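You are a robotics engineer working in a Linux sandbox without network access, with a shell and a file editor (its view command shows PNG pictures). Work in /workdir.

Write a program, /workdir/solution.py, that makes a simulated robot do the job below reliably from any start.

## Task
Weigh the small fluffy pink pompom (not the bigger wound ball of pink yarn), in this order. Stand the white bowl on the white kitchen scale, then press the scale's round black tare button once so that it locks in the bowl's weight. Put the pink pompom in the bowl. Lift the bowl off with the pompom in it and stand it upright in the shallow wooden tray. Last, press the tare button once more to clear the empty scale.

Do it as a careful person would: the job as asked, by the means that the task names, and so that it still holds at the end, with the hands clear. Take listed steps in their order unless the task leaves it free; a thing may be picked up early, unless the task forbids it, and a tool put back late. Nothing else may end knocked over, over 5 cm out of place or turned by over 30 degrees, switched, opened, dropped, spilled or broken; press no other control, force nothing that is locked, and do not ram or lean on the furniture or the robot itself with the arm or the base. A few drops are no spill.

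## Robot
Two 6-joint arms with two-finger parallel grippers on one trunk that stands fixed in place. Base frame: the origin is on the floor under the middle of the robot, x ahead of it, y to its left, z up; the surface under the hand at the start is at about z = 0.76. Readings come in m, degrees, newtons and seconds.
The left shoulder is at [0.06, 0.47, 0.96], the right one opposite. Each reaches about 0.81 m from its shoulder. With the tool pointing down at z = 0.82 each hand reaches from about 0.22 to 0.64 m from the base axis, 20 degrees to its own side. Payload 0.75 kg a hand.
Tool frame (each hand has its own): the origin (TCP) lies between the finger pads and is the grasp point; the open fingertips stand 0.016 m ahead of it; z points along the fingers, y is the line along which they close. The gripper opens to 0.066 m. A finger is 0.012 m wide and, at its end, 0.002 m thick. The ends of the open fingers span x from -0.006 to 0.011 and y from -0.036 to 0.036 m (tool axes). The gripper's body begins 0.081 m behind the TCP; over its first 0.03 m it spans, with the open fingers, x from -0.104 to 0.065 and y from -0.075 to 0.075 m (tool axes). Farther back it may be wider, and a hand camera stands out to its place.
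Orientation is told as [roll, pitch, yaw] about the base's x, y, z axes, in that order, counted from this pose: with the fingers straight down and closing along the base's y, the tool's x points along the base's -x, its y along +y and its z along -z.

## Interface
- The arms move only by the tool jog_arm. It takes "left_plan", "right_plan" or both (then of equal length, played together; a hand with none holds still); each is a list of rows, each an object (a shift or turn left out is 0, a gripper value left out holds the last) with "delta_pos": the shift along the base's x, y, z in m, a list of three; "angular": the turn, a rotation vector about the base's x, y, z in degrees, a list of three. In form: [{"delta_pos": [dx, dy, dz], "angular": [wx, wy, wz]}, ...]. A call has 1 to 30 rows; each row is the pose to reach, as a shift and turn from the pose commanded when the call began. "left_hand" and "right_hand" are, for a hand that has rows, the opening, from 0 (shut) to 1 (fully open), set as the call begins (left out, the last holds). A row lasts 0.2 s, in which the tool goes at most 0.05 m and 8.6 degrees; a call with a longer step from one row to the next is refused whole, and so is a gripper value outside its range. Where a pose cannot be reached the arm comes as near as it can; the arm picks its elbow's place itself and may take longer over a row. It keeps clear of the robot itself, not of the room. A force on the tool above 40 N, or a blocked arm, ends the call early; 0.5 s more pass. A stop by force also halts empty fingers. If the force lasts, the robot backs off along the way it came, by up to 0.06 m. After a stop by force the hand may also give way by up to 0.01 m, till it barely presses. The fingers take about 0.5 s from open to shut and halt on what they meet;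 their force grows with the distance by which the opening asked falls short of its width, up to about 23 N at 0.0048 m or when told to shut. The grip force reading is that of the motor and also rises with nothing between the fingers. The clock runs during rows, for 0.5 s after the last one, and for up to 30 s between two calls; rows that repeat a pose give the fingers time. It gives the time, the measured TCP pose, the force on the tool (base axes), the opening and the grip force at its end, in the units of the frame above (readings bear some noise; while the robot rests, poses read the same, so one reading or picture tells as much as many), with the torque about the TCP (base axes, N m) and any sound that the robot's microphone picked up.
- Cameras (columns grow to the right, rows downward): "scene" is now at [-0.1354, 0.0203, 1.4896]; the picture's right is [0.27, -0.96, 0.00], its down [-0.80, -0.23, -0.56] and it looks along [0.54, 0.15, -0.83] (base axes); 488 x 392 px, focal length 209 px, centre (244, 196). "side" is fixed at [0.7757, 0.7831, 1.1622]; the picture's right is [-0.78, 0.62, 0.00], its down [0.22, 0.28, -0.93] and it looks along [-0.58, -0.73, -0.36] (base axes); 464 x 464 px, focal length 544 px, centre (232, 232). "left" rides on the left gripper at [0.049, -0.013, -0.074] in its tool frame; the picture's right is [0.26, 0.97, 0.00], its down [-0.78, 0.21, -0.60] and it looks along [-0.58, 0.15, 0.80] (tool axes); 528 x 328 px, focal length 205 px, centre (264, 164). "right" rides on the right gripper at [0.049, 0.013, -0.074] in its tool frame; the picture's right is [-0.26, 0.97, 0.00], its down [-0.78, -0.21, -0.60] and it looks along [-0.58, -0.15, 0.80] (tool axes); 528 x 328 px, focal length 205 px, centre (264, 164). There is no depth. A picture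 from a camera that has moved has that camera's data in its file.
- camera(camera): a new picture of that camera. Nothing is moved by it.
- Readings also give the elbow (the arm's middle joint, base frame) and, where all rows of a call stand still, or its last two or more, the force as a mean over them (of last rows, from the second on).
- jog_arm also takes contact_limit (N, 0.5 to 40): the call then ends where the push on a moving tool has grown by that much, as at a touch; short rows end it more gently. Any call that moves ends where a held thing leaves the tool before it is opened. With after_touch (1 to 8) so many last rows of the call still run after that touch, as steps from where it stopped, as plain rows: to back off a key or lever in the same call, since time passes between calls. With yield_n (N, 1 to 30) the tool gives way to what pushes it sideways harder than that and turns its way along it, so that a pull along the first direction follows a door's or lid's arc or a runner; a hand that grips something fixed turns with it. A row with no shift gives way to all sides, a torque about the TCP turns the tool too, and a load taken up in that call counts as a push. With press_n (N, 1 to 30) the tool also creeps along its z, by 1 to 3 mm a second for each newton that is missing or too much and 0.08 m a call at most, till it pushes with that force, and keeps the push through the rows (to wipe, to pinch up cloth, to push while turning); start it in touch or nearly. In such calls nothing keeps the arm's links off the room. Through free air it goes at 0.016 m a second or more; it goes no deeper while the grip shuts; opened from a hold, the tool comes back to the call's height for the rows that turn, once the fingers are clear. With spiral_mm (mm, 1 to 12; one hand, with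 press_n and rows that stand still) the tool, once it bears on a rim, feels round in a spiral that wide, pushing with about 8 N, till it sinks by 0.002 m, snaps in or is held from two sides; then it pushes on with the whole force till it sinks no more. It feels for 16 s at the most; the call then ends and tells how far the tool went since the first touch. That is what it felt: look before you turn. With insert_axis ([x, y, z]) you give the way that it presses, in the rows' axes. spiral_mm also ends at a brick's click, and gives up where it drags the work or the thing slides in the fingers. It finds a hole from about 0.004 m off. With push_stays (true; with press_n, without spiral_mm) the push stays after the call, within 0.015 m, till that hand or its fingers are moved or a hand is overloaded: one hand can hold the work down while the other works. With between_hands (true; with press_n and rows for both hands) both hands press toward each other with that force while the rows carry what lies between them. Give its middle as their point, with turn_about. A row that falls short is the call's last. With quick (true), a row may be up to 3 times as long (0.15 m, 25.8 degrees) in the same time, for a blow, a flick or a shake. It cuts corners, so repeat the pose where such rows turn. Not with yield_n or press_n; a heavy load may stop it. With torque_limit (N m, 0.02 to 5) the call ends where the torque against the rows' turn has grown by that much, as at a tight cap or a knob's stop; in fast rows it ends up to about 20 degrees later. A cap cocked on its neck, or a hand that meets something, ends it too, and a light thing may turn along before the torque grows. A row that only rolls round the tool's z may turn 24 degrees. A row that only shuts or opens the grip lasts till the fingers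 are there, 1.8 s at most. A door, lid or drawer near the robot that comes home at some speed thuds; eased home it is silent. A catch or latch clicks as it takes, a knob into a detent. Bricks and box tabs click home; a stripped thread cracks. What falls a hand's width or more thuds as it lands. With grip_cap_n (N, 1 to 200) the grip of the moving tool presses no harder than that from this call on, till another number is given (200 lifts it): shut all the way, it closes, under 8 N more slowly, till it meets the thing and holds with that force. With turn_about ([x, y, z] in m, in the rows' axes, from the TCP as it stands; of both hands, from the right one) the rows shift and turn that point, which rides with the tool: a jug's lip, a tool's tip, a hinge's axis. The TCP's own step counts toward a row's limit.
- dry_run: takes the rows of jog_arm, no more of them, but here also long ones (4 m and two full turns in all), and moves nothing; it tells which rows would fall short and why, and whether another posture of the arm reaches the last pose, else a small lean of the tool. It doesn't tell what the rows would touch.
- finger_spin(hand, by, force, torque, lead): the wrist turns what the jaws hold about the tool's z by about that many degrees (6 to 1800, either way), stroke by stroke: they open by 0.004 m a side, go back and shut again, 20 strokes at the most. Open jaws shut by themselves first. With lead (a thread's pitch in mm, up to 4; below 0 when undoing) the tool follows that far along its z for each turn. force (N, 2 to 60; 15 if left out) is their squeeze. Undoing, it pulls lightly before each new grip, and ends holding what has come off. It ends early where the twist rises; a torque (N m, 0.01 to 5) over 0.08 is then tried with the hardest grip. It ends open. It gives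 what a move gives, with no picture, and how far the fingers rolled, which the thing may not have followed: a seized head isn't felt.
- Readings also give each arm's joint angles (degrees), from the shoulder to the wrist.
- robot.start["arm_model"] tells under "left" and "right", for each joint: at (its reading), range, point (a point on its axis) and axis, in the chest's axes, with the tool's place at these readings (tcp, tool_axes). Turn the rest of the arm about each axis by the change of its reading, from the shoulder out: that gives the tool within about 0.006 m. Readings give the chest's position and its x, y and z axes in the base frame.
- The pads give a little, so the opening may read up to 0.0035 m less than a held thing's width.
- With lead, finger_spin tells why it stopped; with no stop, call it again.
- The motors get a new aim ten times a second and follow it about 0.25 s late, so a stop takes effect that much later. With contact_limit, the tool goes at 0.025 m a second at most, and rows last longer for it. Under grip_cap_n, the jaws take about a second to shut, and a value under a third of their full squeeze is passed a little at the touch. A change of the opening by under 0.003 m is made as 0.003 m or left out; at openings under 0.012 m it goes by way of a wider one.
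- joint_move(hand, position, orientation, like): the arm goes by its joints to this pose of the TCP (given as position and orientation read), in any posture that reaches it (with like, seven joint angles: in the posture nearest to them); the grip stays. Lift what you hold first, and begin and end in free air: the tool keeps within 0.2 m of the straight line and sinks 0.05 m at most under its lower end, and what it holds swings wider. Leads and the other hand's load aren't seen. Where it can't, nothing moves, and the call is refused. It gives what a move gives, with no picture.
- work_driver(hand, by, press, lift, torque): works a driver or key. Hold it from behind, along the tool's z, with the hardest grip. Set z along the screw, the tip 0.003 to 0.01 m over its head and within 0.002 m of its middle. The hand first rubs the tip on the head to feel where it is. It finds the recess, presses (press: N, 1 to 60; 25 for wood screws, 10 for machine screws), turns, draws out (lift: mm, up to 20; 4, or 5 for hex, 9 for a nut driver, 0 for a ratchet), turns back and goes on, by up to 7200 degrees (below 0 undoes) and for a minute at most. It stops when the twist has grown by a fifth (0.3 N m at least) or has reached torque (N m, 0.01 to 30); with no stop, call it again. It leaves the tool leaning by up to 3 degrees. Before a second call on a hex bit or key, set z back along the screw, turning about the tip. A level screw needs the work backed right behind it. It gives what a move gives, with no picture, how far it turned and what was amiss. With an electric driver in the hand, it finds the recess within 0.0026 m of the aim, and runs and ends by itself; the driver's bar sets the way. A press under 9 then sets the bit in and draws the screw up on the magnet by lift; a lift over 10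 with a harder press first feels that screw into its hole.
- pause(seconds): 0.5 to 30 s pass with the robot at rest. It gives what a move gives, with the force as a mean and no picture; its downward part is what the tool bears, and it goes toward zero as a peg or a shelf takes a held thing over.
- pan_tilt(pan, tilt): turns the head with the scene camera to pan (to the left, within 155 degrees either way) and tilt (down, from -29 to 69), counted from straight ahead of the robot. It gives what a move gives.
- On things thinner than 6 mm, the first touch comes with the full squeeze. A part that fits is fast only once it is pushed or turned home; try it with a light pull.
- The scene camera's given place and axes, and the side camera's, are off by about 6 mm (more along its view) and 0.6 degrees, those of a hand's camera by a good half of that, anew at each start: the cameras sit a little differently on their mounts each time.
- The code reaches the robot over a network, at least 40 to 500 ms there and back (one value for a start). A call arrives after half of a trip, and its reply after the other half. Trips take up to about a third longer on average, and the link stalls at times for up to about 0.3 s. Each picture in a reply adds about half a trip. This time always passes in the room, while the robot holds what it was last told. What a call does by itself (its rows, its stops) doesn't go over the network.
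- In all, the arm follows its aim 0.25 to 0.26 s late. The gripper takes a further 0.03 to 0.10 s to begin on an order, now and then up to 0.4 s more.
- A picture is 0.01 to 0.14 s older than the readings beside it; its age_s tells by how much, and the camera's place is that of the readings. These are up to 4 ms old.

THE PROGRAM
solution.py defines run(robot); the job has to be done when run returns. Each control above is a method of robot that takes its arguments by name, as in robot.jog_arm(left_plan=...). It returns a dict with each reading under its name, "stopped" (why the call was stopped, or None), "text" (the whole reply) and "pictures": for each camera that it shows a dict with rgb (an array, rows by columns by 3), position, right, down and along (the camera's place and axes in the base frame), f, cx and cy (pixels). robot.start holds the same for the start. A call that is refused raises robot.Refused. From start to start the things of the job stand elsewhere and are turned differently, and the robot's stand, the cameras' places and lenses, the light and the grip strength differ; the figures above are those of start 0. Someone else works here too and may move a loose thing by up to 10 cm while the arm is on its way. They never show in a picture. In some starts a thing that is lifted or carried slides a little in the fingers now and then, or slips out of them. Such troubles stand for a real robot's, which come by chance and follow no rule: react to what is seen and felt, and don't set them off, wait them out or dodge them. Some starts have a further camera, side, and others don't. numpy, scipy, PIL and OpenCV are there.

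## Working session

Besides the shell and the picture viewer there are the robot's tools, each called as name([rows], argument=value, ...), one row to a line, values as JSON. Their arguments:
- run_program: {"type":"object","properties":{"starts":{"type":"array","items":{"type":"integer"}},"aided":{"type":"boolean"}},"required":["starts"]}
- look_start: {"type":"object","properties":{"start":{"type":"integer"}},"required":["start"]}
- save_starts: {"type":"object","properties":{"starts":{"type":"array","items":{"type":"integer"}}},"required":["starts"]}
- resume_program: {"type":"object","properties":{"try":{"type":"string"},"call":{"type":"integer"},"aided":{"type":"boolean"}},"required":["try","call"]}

Start 0 reads:
time_s: 0.0
left_position: [0.2616, 0.1264, 1.074]
left_orientation: [0.6, 0.3, -0.1]
left_ft_force: [0.1, 0.1, 1.3]
left_torque: [0.04, -0.02, 0.02]
left_width: 0.066
left_finger_force: 0.0
left_joint angles: [59.6, 8.2, 0.0, 77.0, 0.0, 95.5, 59.5]
left_elbow: [0.111, 0.3821, 1.2479]
right_position: [0.2743, -0.0945, 1.0652]
right_orientation: [-0.5, 0.3, 0.1]
right_ft_force: [-0.1, -0.1, -0.2]
right_torque: [0.04, -0.02, -0.04]
right_width: 0.066
right_finger_force: 0.0
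right_joint angles: [60.3, 15.2, 0.0, 68.9, 0.0, 96.5, 60.1]
right_elbow: [0.1271, -0.3518, 1.234]
chest position: [-0.0001, -0.0002, 0.96]
chest axes: [[1.0, 0.0, 0.0], [0.0, 1.0, 0.0], [0.0, 0.0, 1.0]]
head pan, tilt: [15.8, 56.0]
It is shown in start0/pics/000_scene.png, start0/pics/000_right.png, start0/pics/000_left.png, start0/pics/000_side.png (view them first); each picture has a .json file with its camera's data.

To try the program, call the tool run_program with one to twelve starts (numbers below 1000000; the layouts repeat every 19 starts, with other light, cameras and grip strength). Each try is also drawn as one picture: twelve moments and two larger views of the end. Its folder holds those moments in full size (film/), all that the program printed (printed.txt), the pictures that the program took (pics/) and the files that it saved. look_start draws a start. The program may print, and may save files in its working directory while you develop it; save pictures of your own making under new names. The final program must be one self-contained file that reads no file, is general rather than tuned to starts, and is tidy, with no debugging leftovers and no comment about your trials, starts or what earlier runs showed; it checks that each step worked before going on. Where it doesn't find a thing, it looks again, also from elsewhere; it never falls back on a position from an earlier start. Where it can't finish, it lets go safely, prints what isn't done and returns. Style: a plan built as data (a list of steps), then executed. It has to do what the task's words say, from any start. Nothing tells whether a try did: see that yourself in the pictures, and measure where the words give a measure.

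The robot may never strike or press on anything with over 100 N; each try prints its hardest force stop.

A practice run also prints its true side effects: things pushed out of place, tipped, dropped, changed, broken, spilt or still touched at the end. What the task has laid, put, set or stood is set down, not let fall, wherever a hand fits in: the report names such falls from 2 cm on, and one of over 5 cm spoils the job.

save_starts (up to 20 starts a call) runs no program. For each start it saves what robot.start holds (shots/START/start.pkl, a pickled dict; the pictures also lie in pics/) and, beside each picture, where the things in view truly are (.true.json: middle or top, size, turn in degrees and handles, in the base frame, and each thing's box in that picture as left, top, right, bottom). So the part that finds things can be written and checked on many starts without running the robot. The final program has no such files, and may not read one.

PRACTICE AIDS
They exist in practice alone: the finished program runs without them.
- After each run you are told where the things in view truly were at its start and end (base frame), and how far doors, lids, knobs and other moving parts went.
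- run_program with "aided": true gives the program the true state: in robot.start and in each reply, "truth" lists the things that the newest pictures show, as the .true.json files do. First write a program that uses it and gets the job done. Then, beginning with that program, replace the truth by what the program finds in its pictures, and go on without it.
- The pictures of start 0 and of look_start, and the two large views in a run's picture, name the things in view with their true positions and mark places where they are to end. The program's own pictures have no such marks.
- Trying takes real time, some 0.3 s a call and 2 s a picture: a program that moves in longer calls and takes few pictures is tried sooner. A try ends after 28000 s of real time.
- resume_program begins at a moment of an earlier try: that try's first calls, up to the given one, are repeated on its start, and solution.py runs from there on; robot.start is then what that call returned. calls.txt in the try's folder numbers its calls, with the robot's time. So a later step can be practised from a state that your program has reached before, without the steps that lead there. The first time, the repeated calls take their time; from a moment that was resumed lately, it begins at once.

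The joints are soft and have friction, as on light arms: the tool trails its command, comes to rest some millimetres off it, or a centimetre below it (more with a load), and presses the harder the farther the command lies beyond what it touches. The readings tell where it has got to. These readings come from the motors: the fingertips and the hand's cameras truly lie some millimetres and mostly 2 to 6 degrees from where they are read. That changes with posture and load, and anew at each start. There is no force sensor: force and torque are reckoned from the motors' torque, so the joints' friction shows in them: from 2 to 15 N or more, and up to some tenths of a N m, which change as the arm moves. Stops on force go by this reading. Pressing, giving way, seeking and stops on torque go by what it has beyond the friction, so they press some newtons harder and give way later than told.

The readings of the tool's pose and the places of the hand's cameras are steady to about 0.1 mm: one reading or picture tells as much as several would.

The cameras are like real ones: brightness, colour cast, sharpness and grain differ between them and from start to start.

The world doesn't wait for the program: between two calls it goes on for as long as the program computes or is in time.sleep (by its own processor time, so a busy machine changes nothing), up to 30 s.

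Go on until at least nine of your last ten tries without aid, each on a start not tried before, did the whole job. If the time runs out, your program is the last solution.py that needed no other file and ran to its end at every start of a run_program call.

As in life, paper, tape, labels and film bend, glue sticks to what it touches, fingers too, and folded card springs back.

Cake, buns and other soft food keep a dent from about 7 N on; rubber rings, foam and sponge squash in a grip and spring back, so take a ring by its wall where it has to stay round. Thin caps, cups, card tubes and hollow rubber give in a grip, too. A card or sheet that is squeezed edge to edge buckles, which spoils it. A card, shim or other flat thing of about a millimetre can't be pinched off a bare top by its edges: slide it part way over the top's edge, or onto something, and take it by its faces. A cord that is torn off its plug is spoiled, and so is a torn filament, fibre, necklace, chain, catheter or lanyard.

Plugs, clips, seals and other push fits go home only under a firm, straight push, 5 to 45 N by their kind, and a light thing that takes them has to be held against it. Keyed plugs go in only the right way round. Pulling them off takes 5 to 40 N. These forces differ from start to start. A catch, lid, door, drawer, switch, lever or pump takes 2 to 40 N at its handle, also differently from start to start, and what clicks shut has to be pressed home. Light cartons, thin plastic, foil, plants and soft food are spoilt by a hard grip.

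```bash
cd /workdir; ls -laR . | head -50; cat start0/pics/*.json; python3 -c "import sys, numpy, scipy, cv2, PIL; print(sys.version, numpy.__version__, scipy.__version__, cv2.__version__, PIL.__version__)"; nproc; free -g
```

```text
.:
total 16
drwxr-xr-x  4 agent agent 4096 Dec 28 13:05 .
drwxr-xr-x 22 root  root  4096 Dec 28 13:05 ..
drwxr-xr-x  2 agent agent 4096 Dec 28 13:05 pics
drwxr-xr-x  3 agent agent 4096 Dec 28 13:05 start0

./pics:
total 8
drwxr-xr-x 2 agent agent 4096 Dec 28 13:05 .
drwxr-xr-x 4 agent agent 4096 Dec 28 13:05 ..

./start0:
total 12
drwxr-xr-x 3 agent agent 4096 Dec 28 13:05 .
drwxr-xr-x 4 agent agent 4096 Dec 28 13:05 ..
drwxr-xr-x 2 agent agent 4096 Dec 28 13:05 pics

./start0/pics:
total 1160
drwxr-xr-x 2 agent agent   4096 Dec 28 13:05 .
drwxr-xr-x 3 agent agent   4096 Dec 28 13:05 ..
-rw-r--r-- 1 agent agent    198 Jan  1  1970 000_left.json
-rw-r--r-- 1 agent agent 280896 Jan  1  1970 000_left.png
-rw-r--r-- 1 agent agent    199 Jan  1  1970 000_right.json
-rw-r--r-- 1 agent agent 248978 Jan  1  1970 000_right.png
-rw-r--r-- 1 agent agent    198 Jan  1  1970 000_scene.json
-rw-r--r-- 1 agent agent 260679 Jan  1  1970 000_scene.png
-rw-r--r-- 1 agent agent    197 Jan  1  1970 000_side.json
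-rw-r--r-- 1 agent agent 367579 Jan  1  1970 000_side.png
{"position": [0.2124, 0.1138, 1.1479], "right": [-0.2578, 0.9662, 0.0106], "down": [0.7783, 0.2011, 0.5948], "along": [0.5725, 0.1616, -0.8039], "f": 204.7, "cx": 264.0, "cy": 164.0, "age_s": 0.106}{"position": [0.227, -0.0817, 1.139], "right": [0.2517, 0.9678, -0.0092], "down": [0.7795, -0.1971, 0.5946], "along": [0.5737, -0.1568, -0.8039], "f": 204.7, "cx": 264.0, "cy": 164.0, "age_s": 0.128}{"position": [-0.1354, 0.0203, 1.4896], "right": [0.2729, -0.962, 0.0], "down": [-0.7972, -0.2261, -0.5598], "along": [0.5386, 0.1528, -0.8286], "f": 209.0, "cx": 244.0, "cy": 196.0, "age_s": 0.112}{"position": [0.7757, 0.7831, 1.1622], "right": [-0.782, 0.6233, 0.0], "down": [0.2229, 0.2796, -0.9339], "along": [-0.5821, -0.7303, -0.3576], "f": 543.9, "cx": 232.0, "cy": 232.0, "age_s": 0.118}3.13.15 (main, Aug  5 2026, 12:25:43) [GCC 15.3.0] 2.3.5 1.16.1 4.12.0 12.3.0
2
               total        used        free      shared  buff/cache   available
Mem:               3           0           3           0           0           3
Swap:              0           0           0
```

View /workdir/start0/pics/000_scene.png

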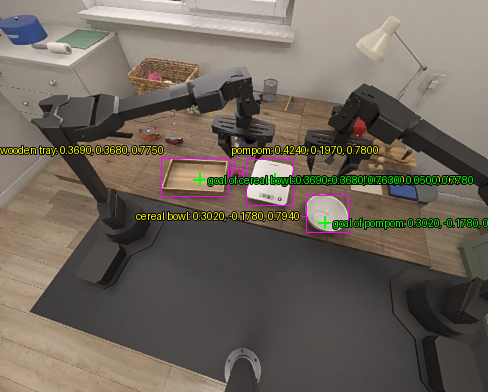

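View /workdir/start0/pics/000_right.png

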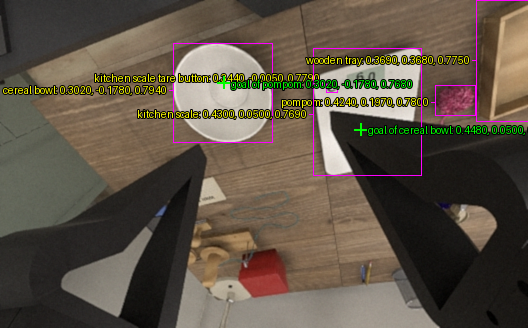

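View /workdir/start0/pics/000_left.png

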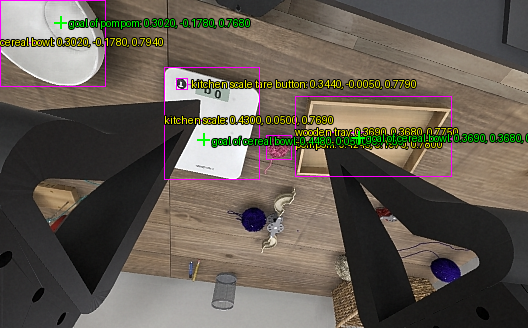

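View /workdir/start0/pics/000_side.png

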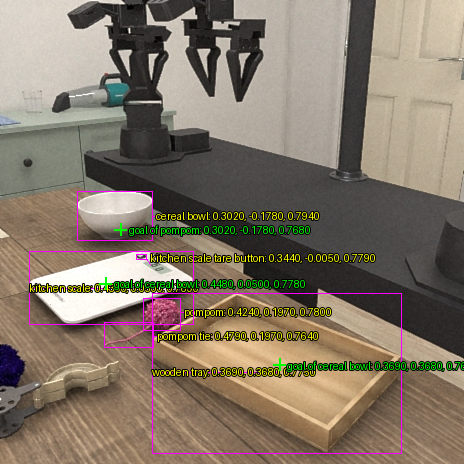

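save_starts(starts=[0,1,2,3,4,5,6,7,8,9,10,11,12,13,14,15,16,17,18])

```text
shots/0: start.pkl, pics/000_scene.true.json, pics/000_right.true.json, pics/000_left.true.json, pics/000_side.true.json
shots/1: start.pkl, pics/000_scene.true.json, pics/000_right.true.json, pics/000_left.true.json, pics/000_side.true.json
shots/2: start.pkl, pics/000_scene.true.json, pics/000_right.true.json, pics/000_left.true.json, pics/000_side.true.json
shots/3: start.pkl, pics/000_scene.true.json, pics/000_right.true.json, pics/000_left.true.json, pics/000_side.true.json
shots/4: start.pkl, pics/000_scene.true.json, pics/000_right.true.json, pics/000_left.true.json, pics/000_side.true.json
shots/5: start.pkl, pics/000_scene.true.json, pics/000_right.true.json, pics/000_left.true.json, pics/000_side.true.json
shots/6: start.pkl, pics/000_scene.true.json, pics/000_right.true.json, pics/000_left.true.json, pics/000_side.true.json
shots/7: start.pkl, pics/000_scene.true.json, pics/000_right.true.json, pics/000_left.true.json, pics/000_side.true.json
shots/8: start.pkl, pics/000_scene.true.json, pics/000_right.true.json, pics/000_left.true.json, pics/000_side.true.json
shots/9: start.pkl, pics/000_scene.true.json, pics/000_right.true.json, pics/000_left.true.json, pics/000_side.true.json
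shots/10: start.pkl, pics/000_scene.true.json, pics/000_right.true.json, pics/000_left.true.json, pics/000_side.true.json
shots/11: start.pkl, pics/000_scene.true.json, pics/000_right.true.json, pics/000_left.true.json, pics/000_side.true.json
shots/12: start.pkl, pics/000_scene.true.json, pics/000_right.true.json, pics/000_left.true.json, pics/000_side.true.json
shots/13: start.pkl, pics/000_scene.true.json, pics/000_right.true.json, pics/000_left.true.json, pics/000_side.true.json
shots/14: start.pkl, pics/000_scene.true.json, pics/000_right.true.json, pics/000_left.true.json, pics/000_side.true.json
shots/15: start.pkl, pics/000_scene.true.json, pics/000_right.true.json, pics/000_left.true.json, pics/000_side.true.json
shots/16: start.pkl, pics/000_scene.true.json, pics/000_right.true.json, pics/000_left.true.json, pics/000_side.true.json
shots/17: start.pkl, pics/000_scene.true.json, pics/000_right.true.json, pics/000_left.true.json, pics/000_side.true.json
shots/18: start.pkl, pics/000_scene.true.json, pics/000_right.true.json, pics/000_left.true.json, pics/000_side.true.json
```

```bash
cd /workdir; ls -R shots/0; cat shots/0/pics/*.true.json; python3 -c "
import pickle,numpy as np
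d=pickle.load(open('shots/0/start.pkl','rb'))
for k,v in d.items():
    if k=='pictures':
        for c,p in v.items(): print(c,{a:(b.shape if a=='rgb' else b) for a,b in p.items()})
    else: print(k,repr(v))
"
```

```text
shots/0:
pics
start.pkl

shots/0/pics:
000_left.json
000_left.png
000_left.true.json
000_right.json
000_right.png
000_right.true.json
000_scene.json
000_scene.png
000_scene.true.json
000_side.json
000_side.png
000_side.true.json
{"time_s": 0.0, "things": [{"name": "cereal bowl", "centre": [0.302, -0.178, 0.794], "size": [0.15, 0.148, 0.068], "yaw": -94.0, "tilt": 0, "foot_top_z": [0.76, 0.828], "box": [0, 0, 105, 86]}, {"name": "kitchen scale pan", "top": [0.448, 0.05, 0.778], "size": [0.146, 0.14], "yaw": -90.0}, {"name": "kitchen scale tare button", "centre": [0.344, -0.005, 0.779], "handles": [[0.344, -0.005, 0.781]], "moves": "slides", "axis": [0.0, 0.0, -1.0], "now": -0.0, "shut_open": [0.0, 0.002], "box": [176, 78, 187, 89]}, {"name": "pompom", "centre": [0.424, 0.197, 0.78], "corners": [[0.444, 0.182, 0.78], [0.433, 0.219, 0.775], [0.405, 0.21, 0.78], [0.409, 0.178, 0.775]], "top_z": 0.8, "box": [266, 135, 291, 159]}, {"name": "bowl", "top": [0.302, -0.178, 0.768], "size": [0.054, 0.054], "yaw": -94.0}, {"name": "wooden tray", "top": [0.369, 0.368, 0.763], "size": [0.244, 0.154], "yaw": 101.0}, {"name": "kitchen scale", "centre": [0.43, 0.05, 0.769], "size": [0.17, 0.22, 0.018], "yaw": -90.0, "tilt": 0, "foot_top_z": [0.76, 0.778], "box": [164, 67, 259, 179]}, {"name": "pompom tie", "centre": [0.479, 0.197, 0.764], "corners": [[0.514, 0.194, 0.762], [0.444, 0.202, 0.776], [0.444, 0.202, 0.776], [0.514, 0.194, 0.762]], "top_z": 0.776}, {"name": "wooden tray", "centre": [0.369, 0.368, 0.775], "size": [0.26, 0.17, 0.03], "yaw": 101.0, "tilt": 0,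 "foot_top_z": [0.76, 0.79], "box": [295, 96, 451, 176]}]}{"time_s": 0.0, "things": [{"name": "cereal bowl", "centre": [0.302, -0.178, 0.794], "size": [0.15, 0.148, 0.068], "yaw": -94.0, "tilt": 0, "foot_top_z": [0.76, 0.828], "box": [173, 43, 272, 142]}, {"name": "kitchen scale pan", "top": [0.448, 0.05, 0.778], "size": [0.146, 0.14], "yaw": -90.0}, {"name": "kitchen scale tare button", "centre": [0.344, -0.005, 0.779], "handles": [[0.344, -0.005, 0.781]], "moves": "slides", "axis": [0.0, 0.0, -1.0], "now": -0.0, "shut_open": [0.0, 0.002], "box": [326, 81, 337, 92]}, {"name": "pompom", "centre": [0.424, 0.197, 0.78], "corners": [[0.444, 0.182, 0.78], [0.433, 0.219, 0.775], [0.405, 0.21, 0.78], [0.409, 0.178, 0.775]], "top_z": 0.8, "box": [435, 85, 475, 115]}, {"name": "bowl", "top": [0.302, -0.178, 0.768], "size": [0.054, 0.054], "yaw": -94.0}, {"name": "wooden tray", "top": [0.369, 0.368, 0.763], "size": [0.244, 0.154], "yaw": 101.0}, {"name": "kitchen scale", "centre": [0.43, 0.05, 0.769], "size": [0.17, 0.22, 0.018], "yaw": -90.0, "tilt": 0, "foot_top_z": [0.76, 0.778], "box": [313, 48, 421, 175]}, {"name": "pompom tie", "centre": [0.479, 0.197, 0.764], "corners": [[0.514, 0.194, 0.762], [0.444, 0.202, 0.776], [0.444, 0.202, 0.776], [0.514, 0.194, 0.762]], "top_z": 0.776}, {"name": "wooden tray", "centre": [0.369, 0.368, 0.775], "size": [0.26, 0.17, 0.03], "yaw": 101.0, "tilt": 0, "foot_top_z": [0.76, 0.79], "box": [476, 0, 528, 121]}]}{"time_s": 0.0, "things": [{"name": "cereal bowl", "centre": [0.302, -0.178, 0.794], "size": [0.15, 0.148, 0.068], "yaw": -94.0, "tilt": 0, "foot_top_z": [0.76, 0.828], "box": [306, 195, 348, 232]}, {"name": "kitchen scale pan", "top": [0.448, 0.05, 0.778], "size": [0.146, 0.14], "yaw": -90.0}, {"name": "kitchen scale tare button", "centre":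 [0.344, -0.005, 0.779], "handles": [[0.344, -0.005, 0.781]], "moves": "slides", "axis": [0.0, 0.0, -1.0], "now": -0.0, "shut_open": [0.0, 0.002]}, {"name": "pompom", "centre": [0.424, 0.197, 0.78], "corners": [[0.444, 0.182, 0.78], [0.433, 0.219, 0.775], [0.405, 0.21, 0.78], [0.409, 0.178, 0.775]], "top_z": 0.8, "box": [231, 169, 243, 180]}, {"name": "bowl", "top": [0.302, -0.178, 0.768], "size": [0.054, 0.054], "yaw": -94.0}, {"name": "wooden tray", "top": [0.369, 0.368, 0.763], "size": [0.244, 0.154], "yaw": 101.0}, {"name": "kitchen scale", "centre": [0.43, 0.05, 0.769], "size": [0.17, 0.22, 0.018], "yaw": -90.0, "tilt": 0, "foot_top_z": [0.76, 0.778], "box": [246, 159, 293, 205]}, {"name": "pompom tie", "centre": [0.479, 0.197, 0.764], "corners": [[0.514, 0.194, 0.762], [0.444, 0.202, 0.776], [0.444, 0.202, 0.776], [0.514, 0.194, 0.762]], "top_z": 0.776}, {"name": "wooden tray", "centre": [0.369, 0.368, 0.775], "size": [0.26, 0.17, 0.03], "yaw": 101.0, "tilt": 0, "foot_top_z": [0.76, 0.79], "box": [161, 158, 228, 196]}]}{"time_s": 0.0, "things": [{"name": "cereal bowl", "centre": [0.302, -0.178, 0.794], "size": [0.15, 0.148, 0.068], "yaw": -94.0, "tilt": 0, "foot_top_z": [0.76, 0.828], "box": [77, 191, 152, 240]}, {"name": "kitchen scale pan", "top": [0.448, 0.05, 0.778], "size": [0.146, 0.14], "yaw": -90.0}, {"name": "kitchen scale tare button", "centre": [0.344, -0.005, 0.779], "handles": [[0.344, -0.005, 0.781]], "moves": "slides", "axis": [0.0, 0.0, -1.0], "now": -0.0, "shut_open": [0.0, 0.002], "box": [136, 254, 146, 259]}, {"name": "pompom", "centre": [0.424, 0.197, 0.78], "corners": [[0.444, 0.182, 0.78], [0.433, 0.219, 0.775], [0.405, 0.21, 0.78], [0.409, 0.178, 0.775]], "top_z": 0.8, "box": [143, 298, 180, 330]}, {"name": "bowl", "top": [0.302, -0.178, 0.768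], "size": [0.054, 0.054], "yaw": -94.0}, {"name": "wooden tray", "top": [0.369, 0.368, 0.763], "size": [0.244, 0.154], "yaw": 101.0}, {"name": "kitchen scale", "centre": [0.43, 0.05, 0.769], "size": [0.17, 0.22, 0.018], "yaw": -90.0, "tilt": 0, "foot_top_z": [0.76, 0.778], "box": [29, 251, 193, 324]}, {"name": "pompom tie", "centre": [0.479, 0.197, 0.764], "corners": [[0.514, 0.194, 0.762], [0.444, 0.202, 0.776], [0.444, 0.202, 0.776], [0.514, 0.194, 0.762]], "top_z": 0.776, "box": [104, 322, 153, 347]}, {"name": "wooden tray", "centre": [0.369, 0.368, 0.775], "size": [0.26, 0.17, 0.03], "yaw": 101.0, "tilt": 0, "foot_top_z": [0.76, 0.79], "box": [152, 293, 401, 453]}]}stopped None
text 'time_s: 0.0\nleft_position: [0.2616, 0.1264, 1.074]\nleft_orientation: [0.6, 0.3, -0.1]\nleft_ft_force: [0.1, 0.1, 1.3]\nleft_torque: [0.04, -0.02, 0.02]\nleft_width: 0.066\nleft_finger_force: 0.0\nleft_joint angles: [59.6, 8.2, 0.0, 77.0, 0.0, 95.5, 59.5]\nleft_elbow: [0.111, 0.3821, 1.2479]\nright_position: [0.2743, -0.0945, 1.0652]\nright_orientation: [-0.5, 0.3, 0.1]\nright_ft_force: [-0.1, -0.1, -0.2]\nright_torque: [0.04, -0.02, -0.04]\nright_width: 0.066\nright_finger_force: 0.0\nright_joint angles: [60.3, 15.2, 0.0, 68.9, 0.0, 96.5, 60.1]\nright_elbow: [0.1271, -0.3518, 1.234]\nchest position: [-0.0001, -0.0002, 0.96]\nchest axes: [[1.0, 0.0, 0.0], [0.0, 1.0, 0.0], [0.0, 0.0, 1.0]]\nhead pan, tilt: [15.8, 56.0]'
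time_s 0.0
left_position [0.2616, 0.1264, 1.074]
left_orientation [0.6, 0.3, -0.1]
left_ft_force [0.1, 0.1, 1.3]
left_torque [0.04, -0.02, 0.02]
left_width 0.066
left_finger_force 0.0
left_joint angles [59.6, 8.2, 0.0, 77.0, 0.0, 95.5, 59.5]
left_elbow [0.111, 0.3821, 1.2479]
right_position [0.2743, -0.0945, 1.0652]
right_orientation [-0.5, 0.3, 0.1]
right_ft_force [-0.1, -0.1, -0.2]
right_torque [0.04, -0.02, -0.04]
right_width 0.066
right_finger_force 0.0
right_joint angles [60.3, 15.2, 0.0, 68.9, 0.0, 96.5, 60.1]
right_elbow [0.1271, -0.3518, 1.234]
chest position [-0.0001, -0.0002, 0.96]
chest axes [[1.0, 0.0, 0.0], [0.0, 1.0, 0.0], [0.0, 0.0, 1.0]]
head pan, tilt [15.8, 56.0]
scene {'position': array([-0.1354,  0.0203,  1.4896]), 'right': array([ 0.2729, -0.962 ,  0.    ]), 'down': array([-0.7972, -0.2261, -0.5598]), 'along': array([ 0.5386,  0.1528, -0.8286]), 'f': 209.0, 'cx': 244.0, 'cy': 196.0, 'age_s': 0.112, 'rgb': (392, 488, 3)}
right {'position': array([ 0.227 , -0.0817,  1.139 ]), 'right': array([ 0.2517,  0.9678, -0.0092]), 'down': array([ 0.7795, -0.1971,  0.5946]), 'along': array([ 0.5737, -0.1568, -0.8039]), 'f': 204.7, 'cx': 264.0, 'cy': 164.0, 'age_s': 0.128, 'rgb': (328, 528, 3)}
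left {'position': array([0.2124, 0.1138, 1.1479]), 'right': array([-0.2578,  0.9662,  0.0106]), 'down': array([0.7783, 0.2011, 0.5948]), 'along': array([ 0.5725,  0.1616, -0.8039]), 'f': 204.7, 'cx': 264.0, 'cy': 164.0, 'age_s': 0.106, 'rgb': (328, 528, 3)}
side {'position': array([0.7757, 0.7831, 1.1622]), 'right': array([-0.782 ,  0.6233,  0.    ]), 'down': array([ 0.2229,  0.2796, -0.9339]), 'along': array([-0.5821, -0.7303, -0.3576]), 'f': 543.9, 'cx': 232.0, 'cy': 232.0, 'age_s': 0.118, 'rgb': (464, 464, 3)}
arm_model {'left': {'at': [59.62, 8.17, 0.0, 77.01, 0.02, 95.48, 59.52], 'range': [[-175.0, 175.0], [-104.0, 70.0], [0.0, 0.0], [2.0, 178.0], [-175.0, 175.0], [-105.0, 126.0], [-175.0, 175.0]], 'point': [[0.06, 0.47, -0.048], [0.06, 0.47, 0.0], [0.06, 0.47, 0.0], [0.1114, 0.3824, 0.2885], [0.2122, 0.2105, 0.3053], [0.2626, 0.1245, 0.3137], [0.2619, 0.1255, 0.209]], 'axis': [[0.0, 0.0, -1.0], [0.8627, 0.5058, 0.0], [0.0, 0.0, 0.0], [0.8627, 0.5058, 0.0], [-0.504, 0.8596, -0.084], [0.8627, 0.5058, -0.0003], [0.006, -0.0097, 0.9999]], 'slides': [False, False, False, False, False, False, False], 'tcp': [0.2615, 0.1264, 0.114], 'tool_axes': [[-1.0, 0.0009, 0.0052], [0.001, 1.0, 0.0097], [-0.0052, 0.0097, -0.9999]]}, 'right': {'at': [60.29, 15.18, 0.0, 68.91, 0.05, 96.5, 60.15], 'range': [[-175.0, 175.0], [-104.0, 70.0], [0.0, 0.0], [2.0, 178.0], [-175.0, 175.0], [-105.0, 126.0], [-175.0, 175.0]], 'point': [[0.06, -0.47, -0.0481], [0.06, -0.47, 0.0], [0.06, -0.47, 0.0], [0.1274, -0.3519, 0.2739], [0.226, -0.1791, 0.2945], [0.2753, -0.0927, 0.3049], [0.2747, -0.0936, 0.2001]], 'axis': [[0.0, 0.0, 1.0], [-0.8686, 0.4956, 0.0], [0.0, 0.0, 0.0], [-0.8686, 0.4956, 0.0], [0.4929, 0.8639, 0.103], [-0.8686, 0.4955, 0.0009], [-0.0058, -0.0085, -0.9999]], 'slides': [False, False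, False, False, False, False, False], 'tcp': [0.2742, -0.0944, 0.1051], 'tool_axes': [[-1.0, -0.0018, 0.005], [-0.0019, 1.0, -0.0085], [-0.005, -0.0085, -1.0]]}}
```

```bash
cd /workdir; mkdir -p dev; cat > dev/summ.py <<'E'
import pickle,json,glob,sys,numpy as np
for s in map(int,sys.argv[1:]):
    d=pickle.load(open(f'shots/{s}/start.pkl','rb'))
    th={}
    for f in glob.glob(f'shots/{s}/pics/*.true.json'):
        for t in json.load(open(f))['things']:
            th[t['name']+('_top' if 'top' in t else '')]=t
    print('==',s,[ (c,d[c]['rgb'].shape[:2],d[c]['f']) for c in ('scene','left','right','side') if c in d],d['head pan, tilt'],d['scene']['position'],d['left_position'],d['right_position'],d['chest position'], d['arm_model']['left']['point'][1])
    for k,t in th.items():
        print('   ',k,t.get('centre',t.get('top')),t.get('size',''),t.get('yaw',''),t.get('foot_top_z',t.get('top_z','')))
E
python3 dev/summ.py $(seq 0 18)
```

```text
Traceback (most recent call last):
  File "/workdir/dev/summ.py", line 8, in <module>
    print('==',s,[ (c,d[c]['rgb'].shape[:2],d[c]['f']) for c in ('scene','left','right','side') if c in d],d['head pan, tilt'],d['scene']['position'],d['left_position'],d['right_position'],d['chest position'], d['arm_model']['left']['point'][1])
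                                                                                                                               ~^^^^^^^^^
KeyError: 'scene'
```

```bash
cd /workdir; cat > dev/mont.py <<'E'
import sys,cv2,numpy as np
def mont(files,out,cols=3,scale=1.0,labels=None):
    ims=[]
    for i,f in enumerate(files):
        im=cv2.imread(f) if isinstance(f,str) else f.copy()
        if scale!=1: im=cv2.resize(im,None,fx=scale,fy=scale,interpolation=cv2.INTER_CUBIC if scale>1 else cv2.INTER_AREA)
        l=labels[i] if labels else (f if isinstance(f,str) else '')
        cv2.putText(im,str(l)[-40:],(3,14),cv2.FONT_HERSHEY_SIMPLEX,0.45,(0,255,255),1)
        ims.append(im)
    h=max(i.shape[0] for i in ims);w=max(i.shape[1] for i in ims)
    rows=(len(ims)+cols-1)//cols
    M=np.zeros((rows*h,cols*w,3),np.uint8)
    for k,i in enumerate(ims):
        M[k//cols*h:k//cols*h+i.shape[0],k%cols*w:k%cols*w+i.shape[1]]=i
    cv2.imwrite(out,M)
if __name__=='__main__':
    mont(sys.argv[4:],sys.argv[1],int(sys.argv[2]),float(sys.argv[3]))
E
python3 dev/mont.py dev/m1.png 3 1 $(for i in 0 1 2 3 4 5 6 7 8; do echo shots/$i/pics/000_scene.png; done); python3 dev/mont.py dev/m2.png 4 1 $(for i in 9 10 11 12 13 14 15 16 17 18; do echo shots/$i/pics/000_scene.png; done)
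```

```text
(no output)
```

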